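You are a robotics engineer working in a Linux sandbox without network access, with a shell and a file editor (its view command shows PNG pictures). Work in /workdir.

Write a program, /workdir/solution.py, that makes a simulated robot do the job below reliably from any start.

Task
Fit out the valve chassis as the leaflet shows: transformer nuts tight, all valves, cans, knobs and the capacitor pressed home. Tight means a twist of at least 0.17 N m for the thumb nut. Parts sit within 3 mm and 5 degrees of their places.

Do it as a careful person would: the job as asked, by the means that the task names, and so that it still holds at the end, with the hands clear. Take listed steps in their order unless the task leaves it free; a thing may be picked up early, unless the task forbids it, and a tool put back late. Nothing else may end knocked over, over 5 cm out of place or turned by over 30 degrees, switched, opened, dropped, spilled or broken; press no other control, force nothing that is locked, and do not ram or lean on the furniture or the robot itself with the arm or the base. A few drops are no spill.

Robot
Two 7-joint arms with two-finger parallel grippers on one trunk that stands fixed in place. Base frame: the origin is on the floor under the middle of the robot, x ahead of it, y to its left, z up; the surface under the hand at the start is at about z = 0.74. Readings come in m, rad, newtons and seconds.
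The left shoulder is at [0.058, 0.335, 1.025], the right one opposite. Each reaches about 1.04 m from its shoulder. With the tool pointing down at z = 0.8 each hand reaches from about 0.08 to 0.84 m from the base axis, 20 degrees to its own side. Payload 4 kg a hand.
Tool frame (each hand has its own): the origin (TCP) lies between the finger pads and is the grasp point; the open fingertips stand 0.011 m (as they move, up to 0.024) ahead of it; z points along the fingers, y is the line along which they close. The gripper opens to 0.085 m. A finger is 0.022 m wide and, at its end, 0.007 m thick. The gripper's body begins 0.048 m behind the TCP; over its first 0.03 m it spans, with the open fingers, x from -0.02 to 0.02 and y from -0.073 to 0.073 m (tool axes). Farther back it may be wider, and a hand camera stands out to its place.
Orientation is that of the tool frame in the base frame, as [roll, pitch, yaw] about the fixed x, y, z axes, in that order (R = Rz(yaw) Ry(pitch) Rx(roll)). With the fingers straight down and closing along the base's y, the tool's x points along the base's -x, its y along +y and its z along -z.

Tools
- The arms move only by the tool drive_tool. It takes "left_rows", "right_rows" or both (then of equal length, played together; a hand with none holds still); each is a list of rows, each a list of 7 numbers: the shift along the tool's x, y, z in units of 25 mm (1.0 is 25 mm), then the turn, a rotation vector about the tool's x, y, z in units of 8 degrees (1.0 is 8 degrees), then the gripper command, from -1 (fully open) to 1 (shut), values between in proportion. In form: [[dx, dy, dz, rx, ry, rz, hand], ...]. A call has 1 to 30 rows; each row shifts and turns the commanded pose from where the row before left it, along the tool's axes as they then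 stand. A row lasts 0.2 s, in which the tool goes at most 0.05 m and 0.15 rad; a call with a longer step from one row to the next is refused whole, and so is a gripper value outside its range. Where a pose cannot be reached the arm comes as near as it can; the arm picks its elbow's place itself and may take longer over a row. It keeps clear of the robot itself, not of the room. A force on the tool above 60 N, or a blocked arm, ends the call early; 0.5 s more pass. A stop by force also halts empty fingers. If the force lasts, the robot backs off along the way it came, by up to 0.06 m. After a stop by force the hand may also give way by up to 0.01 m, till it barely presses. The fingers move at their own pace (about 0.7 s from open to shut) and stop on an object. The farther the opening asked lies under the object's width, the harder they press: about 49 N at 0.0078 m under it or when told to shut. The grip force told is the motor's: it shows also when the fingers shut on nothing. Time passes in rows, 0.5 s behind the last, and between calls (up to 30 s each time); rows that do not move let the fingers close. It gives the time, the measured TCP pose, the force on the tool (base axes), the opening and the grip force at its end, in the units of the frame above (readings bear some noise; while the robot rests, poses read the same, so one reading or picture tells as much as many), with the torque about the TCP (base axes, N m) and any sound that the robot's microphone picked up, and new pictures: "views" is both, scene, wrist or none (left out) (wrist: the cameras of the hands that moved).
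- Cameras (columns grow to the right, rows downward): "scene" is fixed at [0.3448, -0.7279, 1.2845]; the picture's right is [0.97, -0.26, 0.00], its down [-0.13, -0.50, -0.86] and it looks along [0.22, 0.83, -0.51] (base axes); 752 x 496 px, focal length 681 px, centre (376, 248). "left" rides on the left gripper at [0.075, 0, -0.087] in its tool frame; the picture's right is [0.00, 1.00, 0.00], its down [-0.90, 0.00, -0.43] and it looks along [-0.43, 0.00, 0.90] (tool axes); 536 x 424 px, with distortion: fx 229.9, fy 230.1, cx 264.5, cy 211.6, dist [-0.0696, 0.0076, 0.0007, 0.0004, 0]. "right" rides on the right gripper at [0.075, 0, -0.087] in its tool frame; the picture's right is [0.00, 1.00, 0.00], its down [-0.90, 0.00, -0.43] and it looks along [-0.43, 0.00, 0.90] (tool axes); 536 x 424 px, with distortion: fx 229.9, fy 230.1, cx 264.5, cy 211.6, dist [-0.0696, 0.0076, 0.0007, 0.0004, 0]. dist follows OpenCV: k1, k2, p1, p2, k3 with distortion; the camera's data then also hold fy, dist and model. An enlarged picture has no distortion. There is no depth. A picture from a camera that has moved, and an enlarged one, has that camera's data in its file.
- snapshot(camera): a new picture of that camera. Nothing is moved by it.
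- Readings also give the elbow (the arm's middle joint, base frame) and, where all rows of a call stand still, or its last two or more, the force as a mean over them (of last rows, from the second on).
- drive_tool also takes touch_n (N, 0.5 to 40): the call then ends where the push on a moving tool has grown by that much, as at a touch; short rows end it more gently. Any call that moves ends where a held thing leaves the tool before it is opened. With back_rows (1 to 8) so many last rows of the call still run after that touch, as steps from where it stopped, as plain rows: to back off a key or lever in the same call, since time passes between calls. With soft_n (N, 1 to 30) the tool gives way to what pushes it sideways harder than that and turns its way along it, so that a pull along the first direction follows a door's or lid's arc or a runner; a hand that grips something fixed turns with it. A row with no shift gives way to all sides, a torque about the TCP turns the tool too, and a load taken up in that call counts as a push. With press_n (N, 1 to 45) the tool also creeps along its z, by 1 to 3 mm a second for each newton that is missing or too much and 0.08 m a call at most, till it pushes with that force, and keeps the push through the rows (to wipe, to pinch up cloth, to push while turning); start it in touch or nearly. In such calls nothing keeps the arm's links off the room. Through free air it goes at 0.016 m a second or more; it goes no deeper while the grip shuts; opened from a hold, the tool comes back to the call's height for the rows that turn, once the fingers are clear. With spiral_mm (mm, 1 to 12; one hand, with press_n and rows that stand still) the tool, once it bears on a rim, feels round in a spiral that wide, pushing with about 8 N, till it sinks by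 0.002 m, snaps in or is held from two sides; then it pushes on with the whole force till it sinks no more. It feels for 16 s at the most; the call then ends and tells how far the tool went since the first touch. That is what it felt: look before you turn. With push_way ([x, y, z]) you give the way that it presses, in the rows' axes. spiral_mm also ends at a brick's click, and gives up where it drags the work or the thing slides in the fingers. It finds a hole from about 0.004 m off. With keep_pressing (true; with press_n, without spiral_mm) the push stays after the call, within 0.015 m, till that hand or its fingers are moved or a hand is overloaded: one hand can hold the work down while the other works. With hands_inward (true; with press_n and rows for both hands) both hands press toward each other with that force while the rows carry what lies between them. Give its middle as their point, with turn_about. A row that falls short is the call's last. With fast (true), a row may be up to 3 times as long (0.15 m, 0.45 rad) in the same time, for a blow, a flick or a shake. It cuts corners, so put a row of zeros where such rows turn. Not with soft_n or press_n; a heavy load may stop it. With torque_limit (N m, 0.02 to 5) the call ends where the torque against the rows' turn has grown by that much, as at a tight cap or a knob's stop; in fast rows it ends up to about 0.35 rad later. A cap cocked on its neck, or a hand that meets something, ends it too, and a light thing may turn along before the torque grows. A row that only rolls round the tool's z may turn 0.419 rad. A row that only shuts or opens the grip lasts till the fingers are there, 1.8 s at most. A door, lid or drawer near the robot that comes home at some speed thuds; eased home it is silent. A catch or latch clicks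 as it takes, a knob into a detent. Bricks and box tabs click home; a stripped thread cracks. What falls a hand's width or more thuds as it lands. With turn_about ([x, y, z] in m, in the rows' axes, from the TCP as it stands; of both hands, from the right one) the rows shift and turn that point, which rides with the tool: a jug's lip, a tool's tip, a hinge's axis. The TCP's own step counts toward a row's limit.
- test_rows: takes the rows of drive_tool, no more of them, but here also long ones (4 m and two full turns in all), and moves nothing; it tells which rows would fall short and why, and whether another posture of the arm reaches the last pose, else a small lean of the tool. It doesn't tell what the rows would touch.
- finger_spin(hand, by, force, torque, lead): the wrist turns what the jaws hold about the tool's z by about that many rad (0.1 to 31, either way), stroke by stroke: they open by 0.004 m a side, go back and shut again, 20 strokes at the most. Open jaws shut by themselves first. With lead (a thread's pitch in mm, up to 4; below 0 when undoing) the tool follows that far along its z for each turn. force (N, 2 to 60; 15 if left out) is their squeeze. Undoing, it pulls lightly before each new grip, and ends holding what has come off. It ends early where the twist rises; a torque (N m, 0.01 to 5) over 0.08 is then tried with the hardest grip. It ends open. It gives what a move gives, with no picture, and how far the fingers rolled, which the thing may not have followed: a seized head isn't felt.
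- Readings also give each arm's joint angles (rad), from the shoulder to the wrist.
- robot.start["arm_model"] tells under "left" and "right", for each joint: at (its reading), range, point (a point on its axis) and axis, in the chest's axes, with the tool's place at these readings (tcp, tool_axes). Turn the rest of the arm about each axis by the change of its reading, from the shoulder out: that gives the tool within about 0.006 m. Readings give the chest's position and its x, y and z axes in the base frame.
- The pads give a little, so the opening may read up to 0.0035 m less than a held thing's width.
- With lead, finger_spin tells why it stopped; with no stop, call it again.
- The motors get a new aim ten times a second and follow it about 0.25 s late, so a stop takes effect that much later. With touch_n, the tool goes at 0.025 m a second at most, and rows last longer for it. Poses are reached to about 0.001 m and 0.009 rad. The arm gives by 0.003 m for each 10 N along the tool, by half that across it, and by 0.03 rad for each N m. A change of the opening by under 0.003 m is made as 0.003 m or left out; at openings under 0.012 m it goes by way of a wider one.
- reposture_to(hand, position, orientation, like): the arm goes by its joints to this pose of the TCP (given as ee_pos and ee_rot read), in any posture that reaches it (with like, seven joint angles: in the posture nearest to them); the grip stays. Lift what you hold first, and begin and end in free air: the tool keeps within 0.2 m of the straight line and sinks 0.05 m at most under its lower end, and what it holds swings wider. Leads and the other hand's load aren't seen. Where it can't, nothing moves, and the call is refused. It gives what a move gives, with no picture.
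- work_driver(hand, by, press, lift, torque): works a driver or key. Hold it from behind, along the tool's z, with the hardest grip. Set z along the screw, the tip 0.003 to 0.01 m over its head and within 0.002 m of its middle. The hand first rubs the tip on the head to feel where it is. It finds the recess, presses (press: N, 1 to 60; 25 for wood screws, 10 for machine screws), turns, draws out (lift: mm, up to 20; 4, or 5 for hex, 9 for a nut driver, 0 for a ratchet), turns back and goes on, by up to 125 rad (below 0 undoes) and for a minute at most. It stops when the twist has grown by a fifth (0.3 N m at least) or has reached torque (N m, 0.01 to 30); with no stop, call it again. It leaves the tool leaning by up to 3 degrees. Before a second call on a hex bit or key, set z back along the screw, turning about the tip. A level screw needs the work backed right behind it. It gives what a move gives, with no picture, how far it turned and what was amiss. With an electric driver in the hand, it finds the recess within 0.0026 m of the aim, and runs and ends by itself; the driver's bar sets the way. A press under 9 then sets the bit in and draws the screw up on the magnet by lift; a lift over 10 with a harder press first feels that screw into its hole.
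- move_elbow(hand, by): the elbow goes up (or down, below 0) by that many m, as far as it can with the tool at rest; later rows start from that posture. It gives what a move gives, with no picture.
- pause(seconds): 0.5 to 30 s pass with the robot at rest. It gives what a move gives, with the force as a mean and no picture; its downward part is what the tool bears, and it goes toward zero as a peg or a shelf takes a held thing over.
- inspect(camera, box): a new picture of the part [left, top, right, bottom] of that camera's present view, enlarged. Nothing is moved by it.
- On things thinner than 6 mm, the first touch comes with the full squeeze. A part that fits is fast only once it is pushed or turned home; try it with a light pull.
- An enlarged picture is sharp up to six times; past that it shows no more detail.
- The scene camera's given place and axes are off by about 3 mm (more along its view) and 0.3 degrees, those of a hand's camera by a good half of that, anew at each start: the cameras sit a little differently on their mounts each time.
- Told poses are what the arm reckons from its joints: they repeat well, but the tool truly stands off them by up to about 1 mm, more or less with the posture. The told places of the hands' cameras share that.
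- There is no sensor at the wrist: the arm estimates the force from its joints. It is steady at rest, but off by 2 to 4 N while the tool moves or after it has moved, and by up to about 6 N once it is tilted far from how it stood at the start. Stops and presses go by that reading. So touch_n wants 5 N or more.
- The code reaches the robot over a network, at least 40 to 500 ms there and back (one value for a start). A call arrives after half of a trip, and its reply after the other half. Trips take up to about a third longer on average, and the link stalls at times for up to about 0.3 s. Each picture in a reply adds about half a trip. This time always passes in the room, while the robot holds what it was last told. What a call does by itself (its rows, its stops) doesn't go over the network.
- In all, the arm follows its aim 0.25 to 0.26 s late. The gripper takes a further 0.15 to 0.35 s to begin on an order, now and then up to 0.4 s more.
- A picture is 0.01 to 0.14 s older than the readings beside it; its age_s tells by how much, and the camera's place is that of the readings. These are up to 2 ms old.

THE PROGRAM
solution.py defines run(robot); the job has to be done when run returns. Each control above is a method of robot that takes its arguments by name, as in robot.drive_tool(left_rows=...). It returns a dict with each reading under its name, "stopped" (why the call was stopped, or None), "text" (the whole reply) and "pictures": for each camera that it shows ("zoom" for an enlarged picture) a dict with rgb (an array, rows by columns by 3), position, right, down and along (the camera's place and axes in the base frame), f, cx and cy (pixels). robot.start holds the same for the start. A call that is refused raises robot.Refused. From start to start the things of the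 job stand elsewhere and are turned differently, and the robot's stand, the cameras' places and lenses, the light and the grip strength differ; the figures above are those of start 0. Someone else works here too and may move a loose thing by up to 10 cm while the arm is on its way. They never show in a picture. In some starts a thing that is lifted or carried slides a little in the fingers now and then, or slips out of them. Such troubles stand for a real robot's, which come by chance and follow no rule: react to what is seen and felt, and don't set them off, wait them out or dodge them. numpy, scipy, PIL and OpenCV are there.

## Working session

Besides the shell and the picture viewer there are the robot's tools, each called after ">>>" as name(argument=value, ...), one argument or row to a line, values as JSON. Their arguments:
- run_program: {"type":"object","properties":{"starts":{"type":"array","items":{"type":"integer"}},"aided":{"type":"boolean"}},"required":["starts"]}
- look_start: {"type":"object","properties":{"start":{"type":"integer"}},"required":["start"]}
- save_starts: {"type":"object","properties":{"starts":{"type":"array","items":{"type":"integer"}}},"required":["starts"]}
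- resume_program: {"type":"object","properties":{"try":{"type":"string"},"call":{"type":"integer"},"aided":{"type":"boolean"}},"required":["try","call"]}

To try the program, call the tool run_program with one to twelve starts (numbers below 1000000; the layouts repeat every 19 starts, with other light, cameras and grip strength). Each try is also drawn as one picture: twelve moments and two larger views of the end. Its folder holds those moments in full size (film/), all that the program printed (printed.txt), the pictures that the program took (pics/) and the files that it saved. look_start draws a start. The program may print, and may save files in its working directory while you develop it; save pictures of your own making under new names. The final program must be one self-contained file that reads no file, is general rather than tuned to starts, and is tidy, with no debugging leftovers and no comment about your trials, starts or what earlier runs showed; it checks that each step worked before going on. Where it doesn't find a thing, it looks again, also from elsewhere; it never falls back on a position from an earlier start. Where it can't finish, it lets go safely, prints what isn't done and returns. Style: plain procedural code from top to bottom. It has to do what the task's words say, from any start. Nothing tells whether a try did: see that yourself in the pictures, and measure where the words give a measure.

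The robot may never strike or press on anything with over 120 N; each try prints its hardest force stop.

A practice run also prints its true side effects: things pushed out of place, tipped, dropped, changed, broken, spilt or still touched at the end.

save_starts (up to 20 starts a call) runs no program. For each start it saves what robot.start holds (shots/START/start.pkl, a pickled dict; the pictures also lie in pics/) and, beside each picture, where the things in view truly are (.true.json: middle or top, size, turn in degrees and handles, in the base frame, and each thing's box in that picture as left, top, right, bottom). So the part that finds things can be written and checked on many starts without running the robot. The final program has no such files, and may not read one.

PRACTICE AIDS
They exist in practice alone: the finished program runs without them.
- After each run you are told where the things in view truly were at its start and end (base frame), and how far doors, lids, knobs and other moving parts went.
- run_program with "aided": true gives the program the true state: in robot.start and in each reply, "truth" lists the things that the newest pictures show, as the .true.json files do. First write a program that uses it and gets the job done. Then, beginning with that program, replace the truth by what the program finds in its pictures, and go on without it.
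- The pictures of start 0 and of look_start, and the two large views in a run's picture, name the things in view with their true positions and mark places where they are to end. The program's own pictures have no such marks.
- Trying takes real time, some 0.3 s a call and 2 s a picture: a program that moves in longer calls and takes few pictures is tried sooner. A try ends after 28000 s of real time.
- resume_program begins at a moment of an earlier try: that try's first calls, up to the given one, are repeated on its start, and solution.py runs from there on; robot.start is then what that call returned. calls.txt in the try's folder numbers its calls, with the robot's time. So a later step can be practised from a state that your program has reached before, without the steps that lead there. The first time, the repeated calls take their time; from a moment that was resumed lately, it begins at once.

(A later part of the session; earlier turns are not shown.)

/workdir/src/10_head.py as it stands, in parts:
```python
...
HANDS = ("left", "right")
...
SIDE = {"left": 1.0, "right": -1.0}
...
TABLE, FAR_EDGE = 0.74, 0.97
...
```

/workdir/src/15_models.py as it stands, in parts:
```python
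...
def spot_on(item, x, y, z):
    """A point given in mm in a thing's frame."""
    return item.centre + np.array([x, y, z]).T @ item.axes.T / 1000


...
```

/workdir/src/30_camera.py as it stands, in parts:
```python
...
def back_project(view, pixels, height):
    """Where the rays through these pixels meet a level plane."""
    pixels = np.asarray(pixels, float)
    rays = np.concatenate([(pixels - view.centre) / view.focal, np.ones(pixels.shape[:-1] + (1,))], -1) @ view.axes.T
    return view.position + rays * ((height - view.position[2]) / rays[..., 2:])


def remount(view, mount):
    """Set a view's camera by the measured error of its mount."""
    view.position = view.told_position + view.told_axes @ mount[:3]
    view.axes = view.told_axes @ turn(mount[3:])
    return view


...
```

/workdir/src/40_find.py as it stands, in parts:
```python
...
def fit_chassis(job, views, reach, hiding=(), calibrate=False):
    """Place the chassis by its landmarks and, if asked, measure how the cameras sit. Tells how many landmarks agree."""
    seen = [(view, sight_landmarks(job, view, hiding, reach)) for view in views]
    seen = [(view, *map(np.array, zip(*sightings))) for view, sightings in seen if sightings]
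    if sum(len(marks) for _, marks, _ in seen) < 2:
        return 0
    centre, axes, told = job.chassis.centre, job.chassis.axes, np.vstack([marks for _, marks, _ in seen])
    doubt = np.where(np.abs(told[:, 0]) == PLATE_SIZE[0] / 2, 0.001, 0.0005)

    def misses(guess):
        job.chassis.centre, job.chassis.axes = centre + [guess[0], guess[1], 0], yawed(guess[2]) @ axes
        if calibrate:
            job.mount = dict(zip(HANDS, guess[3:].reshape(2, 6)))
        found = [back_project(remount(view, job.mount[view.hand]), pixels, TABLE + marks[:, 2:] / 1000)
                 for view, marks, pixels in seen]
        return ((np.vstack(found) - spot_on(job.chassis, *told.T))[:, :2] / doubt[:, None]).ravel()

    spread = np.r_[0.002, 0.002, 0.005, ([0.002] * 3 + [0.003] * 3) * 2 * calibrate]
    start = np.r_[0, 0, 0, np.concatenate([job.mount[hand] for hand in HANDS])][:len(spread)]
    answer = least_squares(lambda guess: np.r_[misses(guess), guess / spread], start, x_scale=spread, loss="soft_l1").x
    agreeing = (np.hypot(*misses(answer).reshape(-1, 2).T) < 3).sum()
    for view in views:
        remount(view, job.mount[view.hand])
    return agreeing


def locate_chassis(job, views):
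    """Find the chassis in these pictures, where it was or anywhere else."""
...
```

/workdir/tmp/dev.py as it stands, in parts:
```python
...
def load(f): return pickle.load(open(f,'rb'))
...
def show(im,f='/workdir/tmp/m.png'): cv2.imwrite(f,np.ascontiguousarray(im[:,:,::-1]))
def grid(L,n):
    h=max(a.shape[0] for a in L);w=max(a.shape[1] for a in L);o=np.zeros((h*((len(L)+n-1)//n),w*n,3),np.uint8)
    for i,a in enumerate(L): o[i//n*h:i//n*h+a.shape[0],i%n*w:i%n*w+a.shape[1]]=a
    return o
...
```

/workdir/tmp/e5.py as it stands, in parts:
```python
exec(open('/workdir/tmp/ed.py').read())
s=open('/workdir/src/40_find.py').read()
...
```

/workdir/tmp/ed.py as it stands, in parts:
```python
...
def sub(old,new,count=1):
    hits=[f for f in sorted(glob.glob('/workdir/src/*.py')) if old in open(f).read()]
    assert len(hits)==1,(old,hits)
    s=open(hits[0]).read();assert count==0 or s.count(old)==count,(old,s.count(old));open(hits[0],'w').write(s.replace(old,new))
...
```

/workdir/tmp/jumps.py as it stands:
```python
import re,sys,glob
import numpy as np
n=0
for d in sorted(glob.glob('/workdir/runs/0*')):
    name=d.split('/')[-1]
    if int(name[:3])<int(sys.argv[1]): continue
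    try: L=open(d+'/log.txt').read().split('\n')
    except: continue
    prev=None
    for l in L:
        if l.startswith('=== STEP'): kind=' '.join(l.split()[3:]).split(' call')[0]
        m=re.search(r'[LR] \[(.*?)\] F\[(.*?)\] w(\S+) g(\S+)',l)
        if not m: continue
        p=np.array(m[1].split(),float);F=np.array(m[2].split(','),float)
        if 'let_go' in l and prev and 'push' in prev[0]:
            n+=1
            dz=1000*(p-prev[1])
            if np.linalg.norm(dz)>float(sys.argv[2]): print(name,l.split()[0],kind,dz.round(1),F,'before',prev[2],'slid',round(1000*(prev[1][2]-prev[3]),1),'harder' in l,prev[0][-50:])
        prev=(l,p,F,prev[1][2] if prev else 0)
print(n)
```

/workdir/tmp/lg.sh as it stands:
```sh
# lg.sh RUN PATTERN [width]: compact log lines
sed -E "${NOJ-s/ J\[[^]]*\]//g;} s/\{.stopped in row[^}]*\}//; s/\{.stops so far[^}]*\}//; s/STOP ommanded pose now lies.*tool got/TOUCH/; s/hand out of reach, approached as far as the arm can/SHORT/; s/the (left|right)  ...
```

```bash
cd /workdir; cat tmp/ed.py; cat > tmp/e1.py <<'EOF'
exec(open('/workdir/tmp/ed.py').read())
sub('''    """Place the chassis by its landmarks and, if asked, measure how the cameras sit. Tells how many landmarks agree."""
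''','''    """Place the chassis by its landmarks, and tell how many of them agree.

    With `calibrate` it measures how the cameras sit, allowing for the two arms' reckonings to differ by a shift."""
''')
sub('''            job.mount = dict(zip(HANDS, guess[3:].reshape(2, 6)))
        found = [back_project(remount(view, job.mount[view.hand]), pixels, TABLE + marks[:, 2:] / 1000)
                 for view, marks, pixels in seen]
        return ((np.vstack(found) - spot_on(job.chassis, *told.T))[:, :2] / doubt[:, None]).ravel()

    spread = np.r_[0.002, 0.002, 0.005, ([0.002] * 3 + [0.003] * 3) * 2 * calibrate]
    start = np.r_[0, 0, 0, np.concatenate([job.mount[hand] for hand in HANDS])][:len(spread)]
''','''            job.mount = dict(zip(HANDS, guess[5:].reshape(2, 6)))
        found = [back_project(remount(view, job.mount[view.hand]), pixels, TABLE + marks[:, 2:] / 1000)[:, :2]
                 + calibrate * SIDE[view.hand] * guess[3:5] for view, marks, pixels in seen]
        return ((np.vstack(found) - spot_on(job.chassis, *told.T)[:, :2]) / doubt[:, None]).ravel()

    spread = np.r_[0.002, 0.002, 0.005, 0.001, 0.001, ([0.002] * 3 + [0.003] * 3) * 2 * calibrate]
    start = np.r_[np.zeros(5), np.concatenate([job.mount[hand] for hand in HANDS])][:len(spread)]
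''')
EOF
python3 tmp/e1.py; cat > tmp/calchk.py <<'EOF'
exec(open('/workdir/tmp/dev.py').read())
for run in sys.argv[1:]:
    d=glob.glob(f'/workdir/runs/*{run}')[-1];j=SimpleNamespace(**load(sorted(glob.glob(d+'/survey*.pkl'))[0]));j.fitted=[];old=j.mount;j.mount={h:np.zeros(6) for h in HANDS}
    for v in j.views: remount(v,np.zeros(6))
    locate_chassis(j,j.views[:18]);n=[fit_chassis(j,j.views,r,calibrate=True) for r in (.008,.003)]
    print(run,n,j.chassis.centre,*[np.round(1000*m,1) for m in j.mount.values()],'| old',*[np.round(1000*m,1) for m in old.values()])
EOF
python3 tmp/calchk.py 032_start304 032_start311 029_start209 029_start204 032_start300; python3 tmp/jumps.py 33 2 | tail
```

```text
import re,glob
def sub(old,new,count=1):
    hits=[f for f in sorted(glob.glob('/workdir/src/*.py')) if old in open(f).read()]
    assert len(hits)==1,(old,hits)
    s=open(hits[0]).read();assert count==0 or s.count(old)==count,(old,s.count(old));open(hits[0],'w').write(s.replace(old,new))
def fn(name,new):
    """replace a top-level function by new text (may hold several functions, or be empty)"""
    hits=[f for f in sorted(glob.glob('/workdir/src/*.py')) if re.search(rf'^def {name}\(',open(f).read(),re.M)]
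    assert len(hits)==1,(name,hits)
    s=open(hits[0]).read();m=re.search(rf'^def {name}\(.*?(?=\n\n\n|\n\Z|\Z)',s,re.M|re.S)
    s=s[:m.start()]+new.strip('\n')+s[m.end():] if new.strip() else s[:m.start()].rstrip('\n')+s[m.end():]
    open(hits[0],'w').write(s)
032_start304 [74, 74] [0.5    0.1128 0.74  ] [ 0.9 -0.2  0.2  3.7 -2.5 -2.4] [-0.4  2.2  2.4  1.5  0.5  3.2] | old [-0.3 -0.4 -0.   2.8  0.9  1.8] [ 0.3  6.1  3.3 15.2 -2.6  2.5]
032_start311 [70, 74] [0.5131 0.1901 0.74  ] [-1.5  2.3  5.7  2.1 -1.   3.3] [ 1.   2.3  3.1 -0.6 -0.   2.3] | old [-1.5  1.8  5.8  0.2 -1.1  3.2] [ 0.1  0.1 -0.4 -9.2  1.   5.9]
029_start209 [75, 74] [0.5004 0.1144 0.74  ] [-0.1  1.1  2.9 -0.9 -1.6 -0.7] [0.4 2.5 2.5 1.1 4.2 0.8] | old [-0.2 -1.3  3.3 -9.  -1.6  0.8] [-2.5  2.4  1.5 -0.1 13.2  5.6]
029_start204 [77, 75] [0.4978 0.107  0.74  ] [ 0.5  0.4  8.1 -2.5 -2.9 -0.2] [-0.  -0.8  2.5  1.5  2.9  2.3] | old [ 0.2 -0.6  8.3 -6.1 -2.   0.8] [-1.  -0.7  2.2  1.8  5.7  4.4]
032_start300 [77, 76] [0.5928 0.0958 0.74  ] [ 2.6 -0.7 -0.3  1.1  1.3 -0.2] [-0.3  0.2  1.3 -0.7  6.  -2.8] | old [ 1.9 -0.2 -0.4  2.7  4.3 -1.3] [ 0.6  0.5  1.4  0.3  3.6 -5.2]
12
```

```bash
cd /workdir; cat tmp/jumps.py; ./build.sh src/90_run.py exp/dev.py; timeout 500 bash tmp/mockrun.sh 5 2>&1 | tail -5
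```

```text
import re,sys,glob
import numpy as np
n=0
for d in sorted(glob.glob('/workdir/runs/0*')):
    name=d.split('/')[-1]
    if int(name[:3])<int(sys.argv[1]): continue
    try: L=open(d+'/log.txt').read().split('\n')
    except: continue
    prev=None
    for l in L:
        if l.startswith('=== STEP'): kind=' '.join(l.split()[3:]).split(' call')[0]
        m=re.search(r'[LR] \[(.*?)\] F\[(.*?)\] w(\S+) g(\S+)',l)
        if not m: continue
        p=np.array(m[1].split(),float);F=np.array(m[2].split(','),float)
        if 'let_go' in l and prev and 'push' in prev[0]:
            n+=1
            dz=1000*(p-prev[1])
            if np.linalg.norm(dz)>float(sys.argv[2]): print(name,l.split()[0],kind,dz.round(1),F,'before',prev[2],'slid',round(1000*(prev[1][2]-prev[3]),1),'harder' in l,prev[0][-50:])
        prev=(l,p,F,prev[1][2] if prev else 0)
print(n)
Setback: the coil can is held the wrong way up.
5 done 4 t 357 cpu 55
!!! TROUBLE the coil can is held the wrong way up
END real 58
```

>>> run_program(
  starts=[324,325,326,327],
  aided=true,
)

```text
start 324: the program ran to its end; ended at 493 s after 262 calls; force stops 0; side effects: none; picture: runs/035_start324/film.png
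truly, at the start (base frame, m): valve chassis middle [0.495, 0.169, 0.785], turned 6.0 degrees; mains transformer middle [0.744, 0.549, 0.758], turned 105.0 degrees; small valve middle [0.618, -0.305, 0.749], turned 53.0 degrees; small valve middle [0.781, -0.007, 0.749], turned -94.0 degrees; small valve middle [0.785, -0.235, 0.749], turned 27.0 degrees; tall valve middle [0.535, -0.308, 0.751], turned -122.0 degrees; tall valve middle [0.704, -0.236, 0.751], turned -101.0 degrees; tall valve middle [0.487, -0.031, 0.751], turned -112.0 degrees; large valve middle [0.4, -0.117, 0.755], turned -84.0 degrees; copper coil can middle [0.478, 0.433, 0.753], turned 34.0 degrees; copper coil can middle [0.724, 0.232, 0.753], turned -10.0 degrees; smoothing capacitor middle [0.689, 0.425, 0.755], turned -84.0 degrees; screening can middle [0.723, -0.341, 0.753], turned -126.0 degrees; screening can middle [0.492, -0.131, 0.753], turned 143.0 degrees; screening can middle [0.724, -0.157, 0.753], turned -143.0 degrees; control knob middle [0.5, 0.346, 0.749], turned -28.0 degrees
truly, at the end (base frame, m): valve chassis middle [0.495, 0.169, 0.785], turned 6.0 degrees; mains transformer middle [0.744, 0.549, 0.758], turned 105.0 degrees; small valve middle [0.455, 0.162, 0.813], turned -91.0 degrees; small valve middle [0.781, -0.007, 0.749], turned -94.0 degrees; small valve middle [0.785, -0.235, 0.749], turned 27.0 degrees; tall valve middle [0.535, -0.308, 0.751], turned -122.0 degrees; tall valve middle [0.704, -0.236, 0.751], turned -101.0 degrees; tall valve middle [0.487, -0.031, 0.751], turned -112.0 degrees; large valve middle [0.4, -0.117, 0.755], turned -84.0 degrees; copper coil can middle [0.495, 0.167, 0.816], turned 127.0 degrees; copper coil can middle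 [0.641, -0.358, 0.768], turned 136.0 degrees; smoothing capacitor middle [0.393, 0.103, 0.82], turned -61.0 degrees; screening can middle [0.371, -0.241, 0.769], turned -136.0 degrees; screening can middle [0.455, 0.162, 0.816], turned 141.0 degrees; screening can middle [0.724, -0.157, 0.753], turned -143.0 degrees; control knob middle [0.5, 0.346, 0.749], turned -28.0 degrees
Setback: the jaws did not close on a capacitor.
Setback: the screening can is held the wrong way up.
Setback: the coil can is held the wrong way up.

start 325: the program ran to its end; ended at 953 s after 454 calls; force stops 0; side effects: none; picture: runs/035_start325/film.png
truly, at the start (base frame, m): valve chassis middle [0.59, 0.1, 0.785], turned -90.0 degrees; mains transformer middle [0.681, 0.383, 0.758], turned -94.0 degrees; small valve middle [0.414, -0.037, 0.749], turned 122.0 degrees; small valve middle [0.717, 0.057, 0.749], turned 85.0 degrees; small valve middle [0.721, -0.113, 0.749], turned 119.0 degrees; tall valve middle [0.719, -0.041, 0.751], turned 75.0 degrees; tall valve middle [0.64, -0.393, 0.751], turned -79.0 degrees; tall valve middle [0.746, -0.206, 0.751], turned 93.0 degrees; large valve middle [0.404, 0.023, 0.755], turned 138.0 degrees; copper coil can middle [0.656, 0.458, 0.753], turned -173.0 degrees; copper coil can middle [0.458, 0.171, 0.753], turned 87.0 degrees; smoothing capacitor middle [0.734, 0.177, 0.755], turned 32.0 degrees; screening can middle [0.4, -0.341, 0.753], turned -150.0 degrees; screening can middle [0.825, -0.268, 0.753], turned 0.0 degrees; screening can middle [0.81, -0.137, 0.753], turned -41.0 degrees; control knob middle [0.547, 0.592, 0.749], turned -58.0 degrees
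truly, at the end (base frame, m): valve chassis middle [0.59, 0.1, 0.785], turned -90.0 degrees; mains transformer middle [0.681, 0.383, 0.758], turned -94.0 degrees; small valve middle [0.588, 0.14, 0.813], turned -82.0 degrees; small valve middle [0.717, 0.057, 0.749], turned 85.0 degrees; small valve middle [0.721, -0.113, 0.749], turned 119.0 degrees; tall valve middle [0.719, -0.041, 0.751], turned 75.0 degrees; tall valve middle [0.64, -0.393, 0.751], turned -79.0 degrees; tall valve middle [0.746, -0.206, 0.751], turned 93.0 degrees; large valve middle [0.403, 0.022, 0.755], turned 137.0 degrees; copper coil can middle [0.588, 0.1, 0.816], turned 162.0 degrees; copper coil can middle [0.484, 0.263, 0.753], turned -5.0 degrees; smoothing capacitor middle [0.535, 0.208, 0.82], turned -138.0 degrees; screening can middle [0.4, -0.341, 0.753], turned -150.0 degrees; screening can middle [0.588, 0.14, 0.816], turned -96.0 degrees; screening can middle [0.431, -0.092, 0.769], turned -90.0 degrees; control knob middle [0.547, 0.592, 0.749], turned -58.0 degrees
Setback: the capacitor is held the wrong way up.
Setback: the jaws did not close on a capacitor.
Setback: the capacitor is no longer where it was.
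Setback: something is in the way of the fingers.
Setback: the capacitor slipped out of the fingers.
Setback: the screening can is held the wrong way up.
Setback: the screening can is held the wrong way up.
Setback: the coil can is no longer where it was.

start 326: the program ran to its end; ended at 610 s after 269 calls; force stops 0; side effects: none; picture: runs/035_start326/film.png
truly, at the start (base frame, m): valve chassis middle [0.647, -0.003, 0.785], turned -106.0 degrees; mains transformer middle [0.694, 0.471, 0.758], turned 85.0 degrees; small valve middle [0.789, -0.361, 0.749], turned 99.0 degrees; small valve middle [0.482, 0.009, 0.749], turned -173.0 degrees; small valve middle [0.72, -0.434, 0.749], turned 142.0 degrees; tall valve middle [0.506, -0.183, 0.751], turned -16.0 degrees; tall valve middle [0.75, -0.474, 0.751], turned -149.0 degrees; tall valve middle [0.75, -0.326, 0.751], turned -118.0 degrees; large valve middle [0.814, -0.461, 0.755], turned -124.0 degrees; copper coil can middle [0.715, 0.395, 0.753], turned 64.0 degrees; copper coil can middle [0.392, 0.246, 0.753], turned 61.0 degrees; smoothing capacitor middle [0.609, 0.183, 0.756], turned -66.0 degrees; screening can middle [0.447, -0.332, 0.753], turned -64.0 degrees; screening can middle [0.75, -0.225, 0.753], turned 78.0 degrees; screening can middle [0.527, -0.504, 0.753], turned -41.0 degrees; control knob middle [0.478, 0.264, 0.749], turned 0.0 degrees
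truly, at the end (base frame, m): 
Setback: the capacitor is held the wrong way up.
Setback: the screening can is held the wrong way up.
Setback: the coil can is held the wrong way up.

start 327: the program ran to its end; ended at 767 s after 383 calls; force stops 0; side effects: none; picture: runs/035_start327/film.png
truly, at the start (base frame, m): valve chassis middle [0.432, 0.127, 0.785], turned -144.0 degrees; mains transformer middle [0.748, 0.517, 0.758], turned -109.0 degrees; small valve middle [0.727, 0.031, 0.749], turned 84.0 degrees; small valve middle [0.506, -0.24, 0.749], turned 171.0 degrees; small valve middle [0.756, -0.163, 0.749], turned 78.0 degrees; tall valve middle [0.68, -0.164, 0.751], turned -163.0 degrees; tall valve middle [0.699, -0.292, 0.751], turned 64.0 degrees; tall valve middle [0.765, -0.248, 0.751], turned 64.0 degrees; large valve middle [0.457, -0.141, 0.755], turned -2.0 degrees; copper coil can middle [0.733, 0.267, 0.753], turned 149.0 degrees; copper coil can middle [0.724, 0.358, 0.753], turned -118.0 degrees; smoothing capacitor middle [0.72, 0.149, 0.755], turned 12.0 degrees; screening can middle [0.669, -0.405, 0.753], turned 119.0 degrees; screening can middle [0.65, -0.007, 0.753], turned -135.0 degrees; screening can middle [0.753, -0.037, 0.753], turned 78.0 degrees; control knob middle [0.636, 0.538, 0.749], turned -100.0 degrees
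truly, at the end (base frame, m): 
Setback: the capacitor is held the wrong way up.
Setback: the other hand did not get hold of the capacitor.
Setback: the capacitor is no longer where it was.
Setback: the capacitor is no longer where it was.
Setback: the capacitor is no longer where it was.
Setback: the capacitor is no longer where it was.
Setback: the capacitor is no longer where it was.
Setback: no loose capacitor is to be seen.
Setback: no loose capacitor is to be seen.
Setback: no loose capacitor is to be seen.
Setback: no loose capacitor is to be seen.
Setback: no loose capacitor is to be seen.
Not done: capacitor.
Not done: small valve.
Not done: screening can.
Not done: coil can.
```

```bash
cd /workdir; cat tmp/story.sh; bash tmp/story.sh runs/035_start327 capacitor | cut -c1-260 | head -70
```

```text
# story.sh RUN: picks, touches, troubles and what the surveys say about one kind
bash /workdir/tmp/lg.sh $1 "TROUBLE|INJECT|CAPSIZ|picked|^ $2 |after $2|spiral|stud>lower.*touch|finge|home |nudge.*(touch|soft)|close_on>set|put_aside .*touch|press.*(push|touch)|left the tool" 400 | sed -E 's/ F\[[^]]*\]//; s/ fit -1.00 recv None//; s/set_nut_on>(drop_over_stud>|tighten )?//; s/ chassis.*//; s/\{by: 20.*\.8\}//; s/\{the (left|right) tool.*//; s/STOP.*held from two.*/SANK/; s/; the commanded pose.*//; s/STOP e held thing left the tool/LOST/; s/\{touch_n: [0-9]+\}//;s/([0-9]\.[0-9])[0-9]{5,}/\1/' | cut -c1-150sed: can't read runs/runs/035_start327/log.txt: No such file or directory
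```

```bash
cd /workdir; bash tmp/story.sh 035_start327 capacitor | head -60; echo; bash tmp/story.sh 035_start325 capacitor | head -60
```

```text
 capacitor [.7152 .1464 .7555] ax[.98 .21 0.] fit .91
--- CAPSIZING capacitor [.7152 .1464 .7555] ax[-.98 -.21 -0.] fit .91
 after capacitor [.7219 .1477 .7555] ax[-.98 -.19 -0.] fit .91
 after capacitor [.7154 .1474 .7555] ax[.98 .22 0.] fit .91
43 98.3 close_on>set_grip 1 R [.6997 .1447 .7683] w.0309 g36.9 
 picked right cost 3.2 way 1.2 aside False hold capacitor [.0074 -0. .0181] ax[.87 0. .5] fit -1.00 recv capacitor [-0. 0. .0352] ax[0. 0. -1.] fit -1
47 110.3 hand_over>close_on>set_grip 1 L [.6104 .0298 .838] w.0309 g36.0 
!!! TROUBLE the capacitor is held the wrong way up
54 127.1 free_hands>put_aside 9  L [.3404 -.1197 .8024] w.0309 g36.6 TOUCH 
 capacitor [.3348 -.1206 .7555] ax[.98 .18 0.] fit .79
 after capacitor [.3324 -.1219 .7555] ax[-.99 -.14 -0.] fit .79
 after capacitor [.3318 -.12 .7555] ax[1. -.05 0.] fit .79
90 188.7 close_on>set_grip 1 L [.3227 -.1198 .7648] w.0309 g35.5 
 picked left cost 3.9 way .0 aside False hold capacitor [.0085 0. .0097] ax[1. -0. -0.] fit -1.00 recv capacitor [-.0022 0. .0315] ax[.14 0. -.99] fit
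95 202.4 hand_over>close_on>set_grip 1 R [.4884 -.1254 .8482] w.0 g26.6 
!!! TROUBLE the other hand did not get hold of the capacitor
100 211.3 free_hands>put_aside 9  L [.3411 -.1116 .7649] w.0309 g35.9 TOUCH 
 capacitor [.3413 -.1282 .7725] ax[0. 0. -1.] fit .92
!!! TROUBLE the capacitor is no longer where it was
 capacitor [.3414 -.1278 .7725] ax[0. 0. -1.] fit .87
!!! TROUBLE the capacitor is no longer where it was
 capacitor [.3414 -.1281 .7725] ax[0. 0. -1.] fit .87
!!! TROUBLE the capacitor is no longer where it was
 capacitor [.3414 -.1279 .7725] ax[0. 0. -1.] fit .91
!!! TROUBLE the capacitor is no longer where it was
 capacitor [.3415 -.1279 .7725] ax[0. 0. -1.] fit .87
!!! TROUBLE the capacitor is no longer where it was
!!! TROUBLE no loose capacitor is to be seen
!!! TROUBLE no loose capacitor is to be seen
!!! TROUBLE no loose capacitor is to be seen
!!! TROUBLE no loose capacitor is to be seen
!!! TROUBLE no loose capacitor is to be seen

 capacitor [.7292 .174 .7555] ax[.85 .52 0.] fit .91
--- CAPSIZING capacitor [.7292 .174 .7555] ax[-.85 -.52 -0.] fit .91
 after capacitor [.7305 .1744 .7555] ax[.85 .53 0.] fit .91
 after capacitor [.7301 .1746 .7555] ax[.85 .52 0.] fit .91
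42 99.3 close_on>set_grip 1 L [.7233 .1705 .7648] w.0308 g52.5 
 picked left cost 4.1 way .0 aside False hold capacitor [.0085 -0. .0097] ax[1. -0. -0.] fit -1.00 recv capacitor [-.0022 0. .0315] ax[.14 0. -.99] fi
47 114.2 hand_over>close_on>set_grip 1 R [.6071 -.1722 .8427] w.0308 g52.7 
!!! TROUBLE the capacitor is held the wrong way up
55 133.0 free_hands>put_aside 9  R [.3383 .1203 .7999] w.0308 g52.7 TOUCH 
 capacitor [.3369 .1169 .7555] ax[-.96 .28 0.] fit .61
 after capacitor [.3347 .1234 .7555] ax[-.97 .26 0.] fit .61
 after capacitor [.3322 .1247 .7555] ax[.9 -.43 -0.] fit .61
91 201.4 close_on>set_grip 1 R [.3244 .128 .765] w.0 g29.7 
!!! TROUBLE the jaws did not close on a capacitor
 capacitor [.3486 .116 .7725] ax[0. 0. -1.] fit .87
!!! TROUBLE the capacitor is no longer where it was
 capacitor [.3422 .1162 .7555] ax[1. 0. 0.] fit .79
 after capacitor [.3423 .116 .7555] ax[-1. -.01 -0.] fit .79
 after capacitor [.3395 .1178 .7555] ax[.98 -.22 0.] fit .79
156 329.1 close_on>set_grip 1 R [.3311 .1191 .7649] w.0291 g51.9 
 picked right cost 2.0 way .0 aside False hold capacitor [.0085 -0. .0097] ax[1. -0. -0.] fit -1.00 recv capacitor [-0. 0. .0302] ax[0. 0. -1.] fit -1
!!! TROUBLE something is in the way of the fingers
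164 353.6 free_hands>put_aside 9  R [.3388 .1118 .7659] w.0255 g41.8 TOUCH 
 capacitor [.3337 .1368 .7555] ax[.87 .5 0.] fit .59
 after capacitor [.3404 .1371 .7555] ax[-.85 -.53 -0.] fit .59
 after capacitor [.3368 .1363 .7555] ax[.93 .36 0.] fit .59
200 430.1 close_on>set_grip 1 R [.3283 .1328 .7647] w.03 g51.5 
 picked right cost 1.8 way .0 aside False hold capacitor [.0085 0. .0097] ax[1. -0. -0.] fit -1.00 recv capacitor [-0. 0. .0302] ax[0. 0. -1.] fit -1.
202 434.7 hand_over>travel 14 L [.4912 .2066 .9103] w.0599 g.0 R [.4182 .0209 .8249] F[1.3, .3, .0] w.0 g42.6 LOST
!!! TROUBLE the capacitor slipped out of the fingers
 capacitor [.4743 .0545 .7555] ax[-.96 .28 0.] fit .87
 after capacitor [.469 .0558 .7555] ax[.95 -.32 -0.] fit .87
 after capacitor [.4749 .0545 .7555] ax[-.96 .28 0.] fit .87
236 504.8 close_on>set_grip 1 R [.4756 .0541 .7655] w.03 g52.8 
 picked right cost 3.4 way .7 aside False hold capacitor [-.0015 -0. .0097] ax[-1. 0. -0.] fit -1.00 recv capacitor [-0. 0. .0372] ax[0. 0. -1.] fit -
240 515.2 hand_over>close_on>set_grip 1 L [.5503 -.1229 .8464] w.0305 g53.0 
 home [.5361 .2075 .8578]
248 528.3 press>push 5 {press_n: 35.046} L [.5351 .2082 .8561] w.0305 g52.9 {heard: snap}
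249 529.6 press>push 3 {press_n: 8} L [.5356 .2081 .856] w.0305 g53.2 
256 544.3 close_on>set_grip 1 R [.4311 -.0254 .768] w.0188 g52.9 
 picked right cost 3.8 way .6 aside False hold small valve [-.015 -0. .0231] ax[-.97 0. .26] fit -1.00 recv small valve [-0. 0. .0269] ax[0. 0. -1.] f
261 559.5 hand_over>close_on>set_grip 1 L [.4297 -.128 .8363] w.0179 g52.7 
 home [.588 .1395 .8407]
270 573.9 press>push 5 {press_n: 35.178} L [.5879 .1406 .8415] w.0179 g53.0 {heard: snap}
271 575.3 press>push 3 {press_n: 8} L [.5884 .1401 .8414] w.0179 g52.5 
--- CAPSIZING screening can [.8105 -.1366 .753] ax[.76 -.65 -0.] fit .73
280 593.0 close_on>set_grip 1 R [.7952 -.123 .7676] w.0249 g52.9 
 picked right cost 3.6 way 1.2 aside False hold screening can [.01 0. .0229] ax[.87 0. .5] fit -1.00 recv screening can [-0. 0. .0325] ax[0. 0. -1.] f
285 611.9 hand_over>close_on>set_grip 1 L [.6105 -.3202 .8361] w.0249 g52.8 
!!! TROUBLE the screening can is held the wrong way up
292 628.2 free_hands>put_aside 9  L [.4332 -.0912 .8045] w.0249 g53.0 TOUCH 
330 698.5 close_on>set_grip 1 R [.8334 -.2684 .7656] w.0249 g52.3 
 picked right cost 13.5 way .6 aside True hold screening can [-.0111 -0. .0121] ax[-.97 0. -.26]
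333 707.1 put_aside 9  R [.5202 -.4121 .766] w.0249 g53.4 TOUCH 
343 723.1 close_on>set_grip 1 R [.5197 -.4078 .7654] w.0249 g52.2 
 picked right cost 1.6 way .0 aside False hold screening can [-.0115 0. .0125] ax[-1. -0. 0.] fit -1.00 recv screening can [-0. 0. .0275] ax[0. 0. -1.
348 743.0 hand_over>close_on>set_grip 1 L [.5498 -.331 .8388] w.0249 g52.8 
!!! TROUBLE the screening can is held the wrong way up
354 755.6 free_hands>put_aside 9  L [.3395 -.1205 .7913] w.0249 g52.5 TOUCH 
388 820.5 close_on>set_grip 1 L [.3382 -.1214 .7984] w.0252 g52.6 
```

```bash
cd /workdir; grep -n "look_closely>look PIC\|before\|after \|TROUBLE" runs/035_start327/log.txt | cut -c1-150 | sed -n 1,40p; grep -n "look_closely>look PIC\|before\|after \|TROUBLE" runs/035_start325/log.txt | cut -c1-150 | sed -n 1,40p;
```

```text
59:  before capacitor [0.7152 0.1464 0.7555] ax[-0.98 -0.21 -0.  ] fit 0.91
60:38 pick>look_at_end>look_closely>look PIC left
61:  after  capacitor [0.7219 0.1477 0.7555] ax[-0.98 -0.19 -0.  ] fit 0.91
63:  before capacitor [0.7155 0.1465 0.7555] ax[0.98 0.19 0.  ] fit 0.91
64:40 pick>look_closely>look PIC right
65:  after  capacitor [0.7154 0.1474 0.7555] ax[0.98 0.22 0.  ] fit 0.91
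79:!!! TROUBLE the capacitor is held the wrong way up
132:  before capacitor [ 0.3348 -0.1206  0.7555] ax[-0.98 -0.18 -0.  ] fit 0.79
133:85 pick>look_at_end>look_closely>look PIC left
134:  after  capacitor [ 0.3324 -0.1219  0.7555] ax[-0.99 -0.14 -0.  ] fit 0.79
136:  before capacitor [ 0.3259 -0.1228  0.7555] ax[0.99 0.14 0.  ] fit 0.79
137:87 pick>look_closely>look PIC left
138:  after  capacitor [ 0.3318 -0.12    0.7555] ax[ 1.   -0.05  0.  ] fit 0.79
150:!!! TROUBLE the other hand did not get hold of the capacitor
204:  before capacitor [ 0.3413 -0.1282  0.7725] ax[ 0.  0. -1.] fit 0.92
205:131 pick>look_closely>look PIC right
206:!!! TROUBLE the capacitor is no longer where it was
255:  before capacitor [ 0.3414 -0.1278  0.7725] ax[ 0.  0. -1.] fit 0.87
256:160 pick>look_closely>look PIC right
257:!!! TROUBLE the capacitor is no longer where it was
306:  before capacitor [ 0.3414 -0.1281  0.7725] ax[ 0.  0. -1.] fit 0.87
307:189 pick>look_closely>look PIC right
308:!!! TROUBLE the capacitor is no longer where it was
357:  before capacitor [ 0.3414 -0.1279  0.7725] ax[ 0.  0. -1.] fit 0.91
358:218 pick>look_closely>look PIC right
359:!!! TROUBLE the capacitor is no longer where it was
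408:  before capacitor [ 0.3415 -0.1279  0.7725] ax[ 0.  0. -1.] fit 0.87
409:247 pick>look_closely>look PIC right
410:!!! TROUBLE the capacitor is no longer where it was
457:!!! TROUBLE no loose capacitor is to be seen
504:!!! TROUBLE no loose capacitor is to be seen
551:!!! TROUBLE no loose capacitor is to be seen
598:!!! TROUBLE no loose capacitor is to be seen
645:!!! TROUBLE no loose capacitor is to be seen
58:  before capacitor [0.7292 0.174  0.7555] ax[0.85 0.52 0.  ] fit 0.91
59:37 pick>look_at_end>look_closely>look PIC left
60:  after  capacitor [0.7305 0.1744 0.7555] ax[0.85 0.53 0.  ] fit 0.91
62:  before capacitor [0.7305 0.1744 0.7555] ax[0.85 0.53 0.  ] fit 0.91
63:39 pick>look_closely>look PIC left
64:  after  capacitor [0.7301 0.1746 0.7555] ax[0.85 0.52 0.  ] fit 0.91
80:!!! TROUBLE the capacitor is held the wrong way up
133:  before capacitor [0.3369 0.1169 0.7555] ax[-0.96  0.28  0.  ] fit 0.61
134:86 pick>look_at_end>look_closely>look PIC right
135:  after  capacitor [0.3347 0.1234 0.7555] ax[-0.97  0.26  0.  ] fit 0.61
137:  before capacitor [0.3284 0.1251 0.7555] ax[ 0.97 -0.26 -0.  ] fit 0.61
138:88 pick>look_closely>look PIC right
139:  after  capacitor [0.3322 0.1247 0.7555] ax[ 0.9  -0.43 -0.  ] fit 0.61
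145:!!! TROUBLE the jaws did not close on a capacitor
194:  before capacitor [0.3486 0.116  0.7725] ax[ 0.  0. -1.] fit 0.87
195:122 pick>look_closely>look PIC right
196:!!! TROUBLE the capacitor is no longer where it was
245:  before capacitor [0.3422 0.1162 0.7555] ax[-1. -0. -0.] fit 0.79
246:151 pick>look_at_end>look_closely>look PIC right
247:  after  capacitor [0.3423 0.116  0.7555] ax[-1.   -0.01 -0.  ] fit 0.79
249:  before capacitor [0.3358 0.1159 0.7555] ax[1.   0.01 0.  ] fit 0.79
250:153 pick>look_closely>look PIC right
251:  after  capacitor [0.3395 0.1178 0.7555] ax[ 0.98 -0.22  0.  ] fit 0.79
261:!!! TROUBLE something is in the way of the fingers
315:  before capacitor [0.3337 0.1368 0.7555] ax[-0.87 -0.5  -0.  ] fit 0.59
316:195 pick>look_at_end>look_closely>look PIC right
317:  after  capacitor [0.3404 0.1371 0.7555] ax[-0.85 -0.53 -0.  ] fit 0.59
319:  before capacitor [0.3349 0.1336 0.7555] ax[0.85 0.53 0.  ] fit 0.59
320:197 pick>look_closely>look PIC right
321:  after  capacitor [0.3368 0.1363 0.7555] ax[0.93 0.36 0.  ] fit 0.59
328:!!! TROUBLE the capacitor slipped out of the fingers
377:  before capacitor [0.4743 0.0545 0.7555] ax[ 0.96 -0.28 -0.  ] fit 0.87
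378:231 pick>look_at_end>look_closely>look PIC right
379:  after  capacitor [0.469  0.0558 0.7555] ax[ 0.95 -0.32 -0.  ] fit 0.87
381:  before capacitor [0.4752 0.0537 0.7555] ax[-0.95  0.32  0.  ] fit 0.87
382:233 pick>look_closely>look PIC right
383:  after  capacitor [0.4749 0.0545 0.7555] ax[-0.96  0.28  0.  ] fit 0.87
406:  before small valve [ 0.4156 -0.0357  0.7495] ax[-0.88 -0.48  0.  ] fit 0.72
407:253 pick>look_closely>look PIC right
408:  after  small valve [ 0.4136 -0.0362  0.7495] ax[-0.88 -0.48  0.  ] fit 0.72
```

```bash
cd /workdir; cat > tmp/see.py <<'EOF'
exec(open('/workdir/tmp/dev.py').read())
# see.py RUN:n ... whole pictures side by side
L=[]
for a in sys.argv[1:]:
    r,n=a.split(':');p=load(f'/workdir/runs/{r}/pic{int(n):03d}.pkl');im=cv2.resize(p['rgb'],(450,356),interpolation=cv2.INTER_AREA).copy();cv2.putText(im,a[-8:],(4,16),0,.55,(255,255,0),1);L.append(im)
show(grid(L,3))
EOF
python3 tmp/see.py 035_start327:85 035_start327:87 035_start327:131 035_start325:86 035_start325:88 035_start325:122 035_start325:151 035_start325:153 035_start325:197; python3 - <<'EOF'
import pickle
for r,n in ((327,85),(327,131),(325,86),(325,122),(325,151),(325,197)):
    try: print(r,n,[(t['centre'],t['tilt']) for t in pickle.load(open(f'/workdir/runs/035_start{r}/truth{n:03d}.pkl','rb')) if 'capac' in t['name']])
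    except Exception as e: print(e)
EOF
```

```text
[Errno 2] No such file or directory: '/workdir/runs/035_start327/truth085.pkl'
[Errno 2] No such file or directory: '/workdir/runs/035_start327/truth131.pkl'
325 86 [([0.341, 0.12, 0.773], 180)]
325 122 [([0.349, 0.116, 0.773], 180)]
325 151 [([0.349, 0.116, 0.773], 180)]
[Errno 2] No such file or directory: '/workdir/runs/035_start325/truth197.pkl'
```

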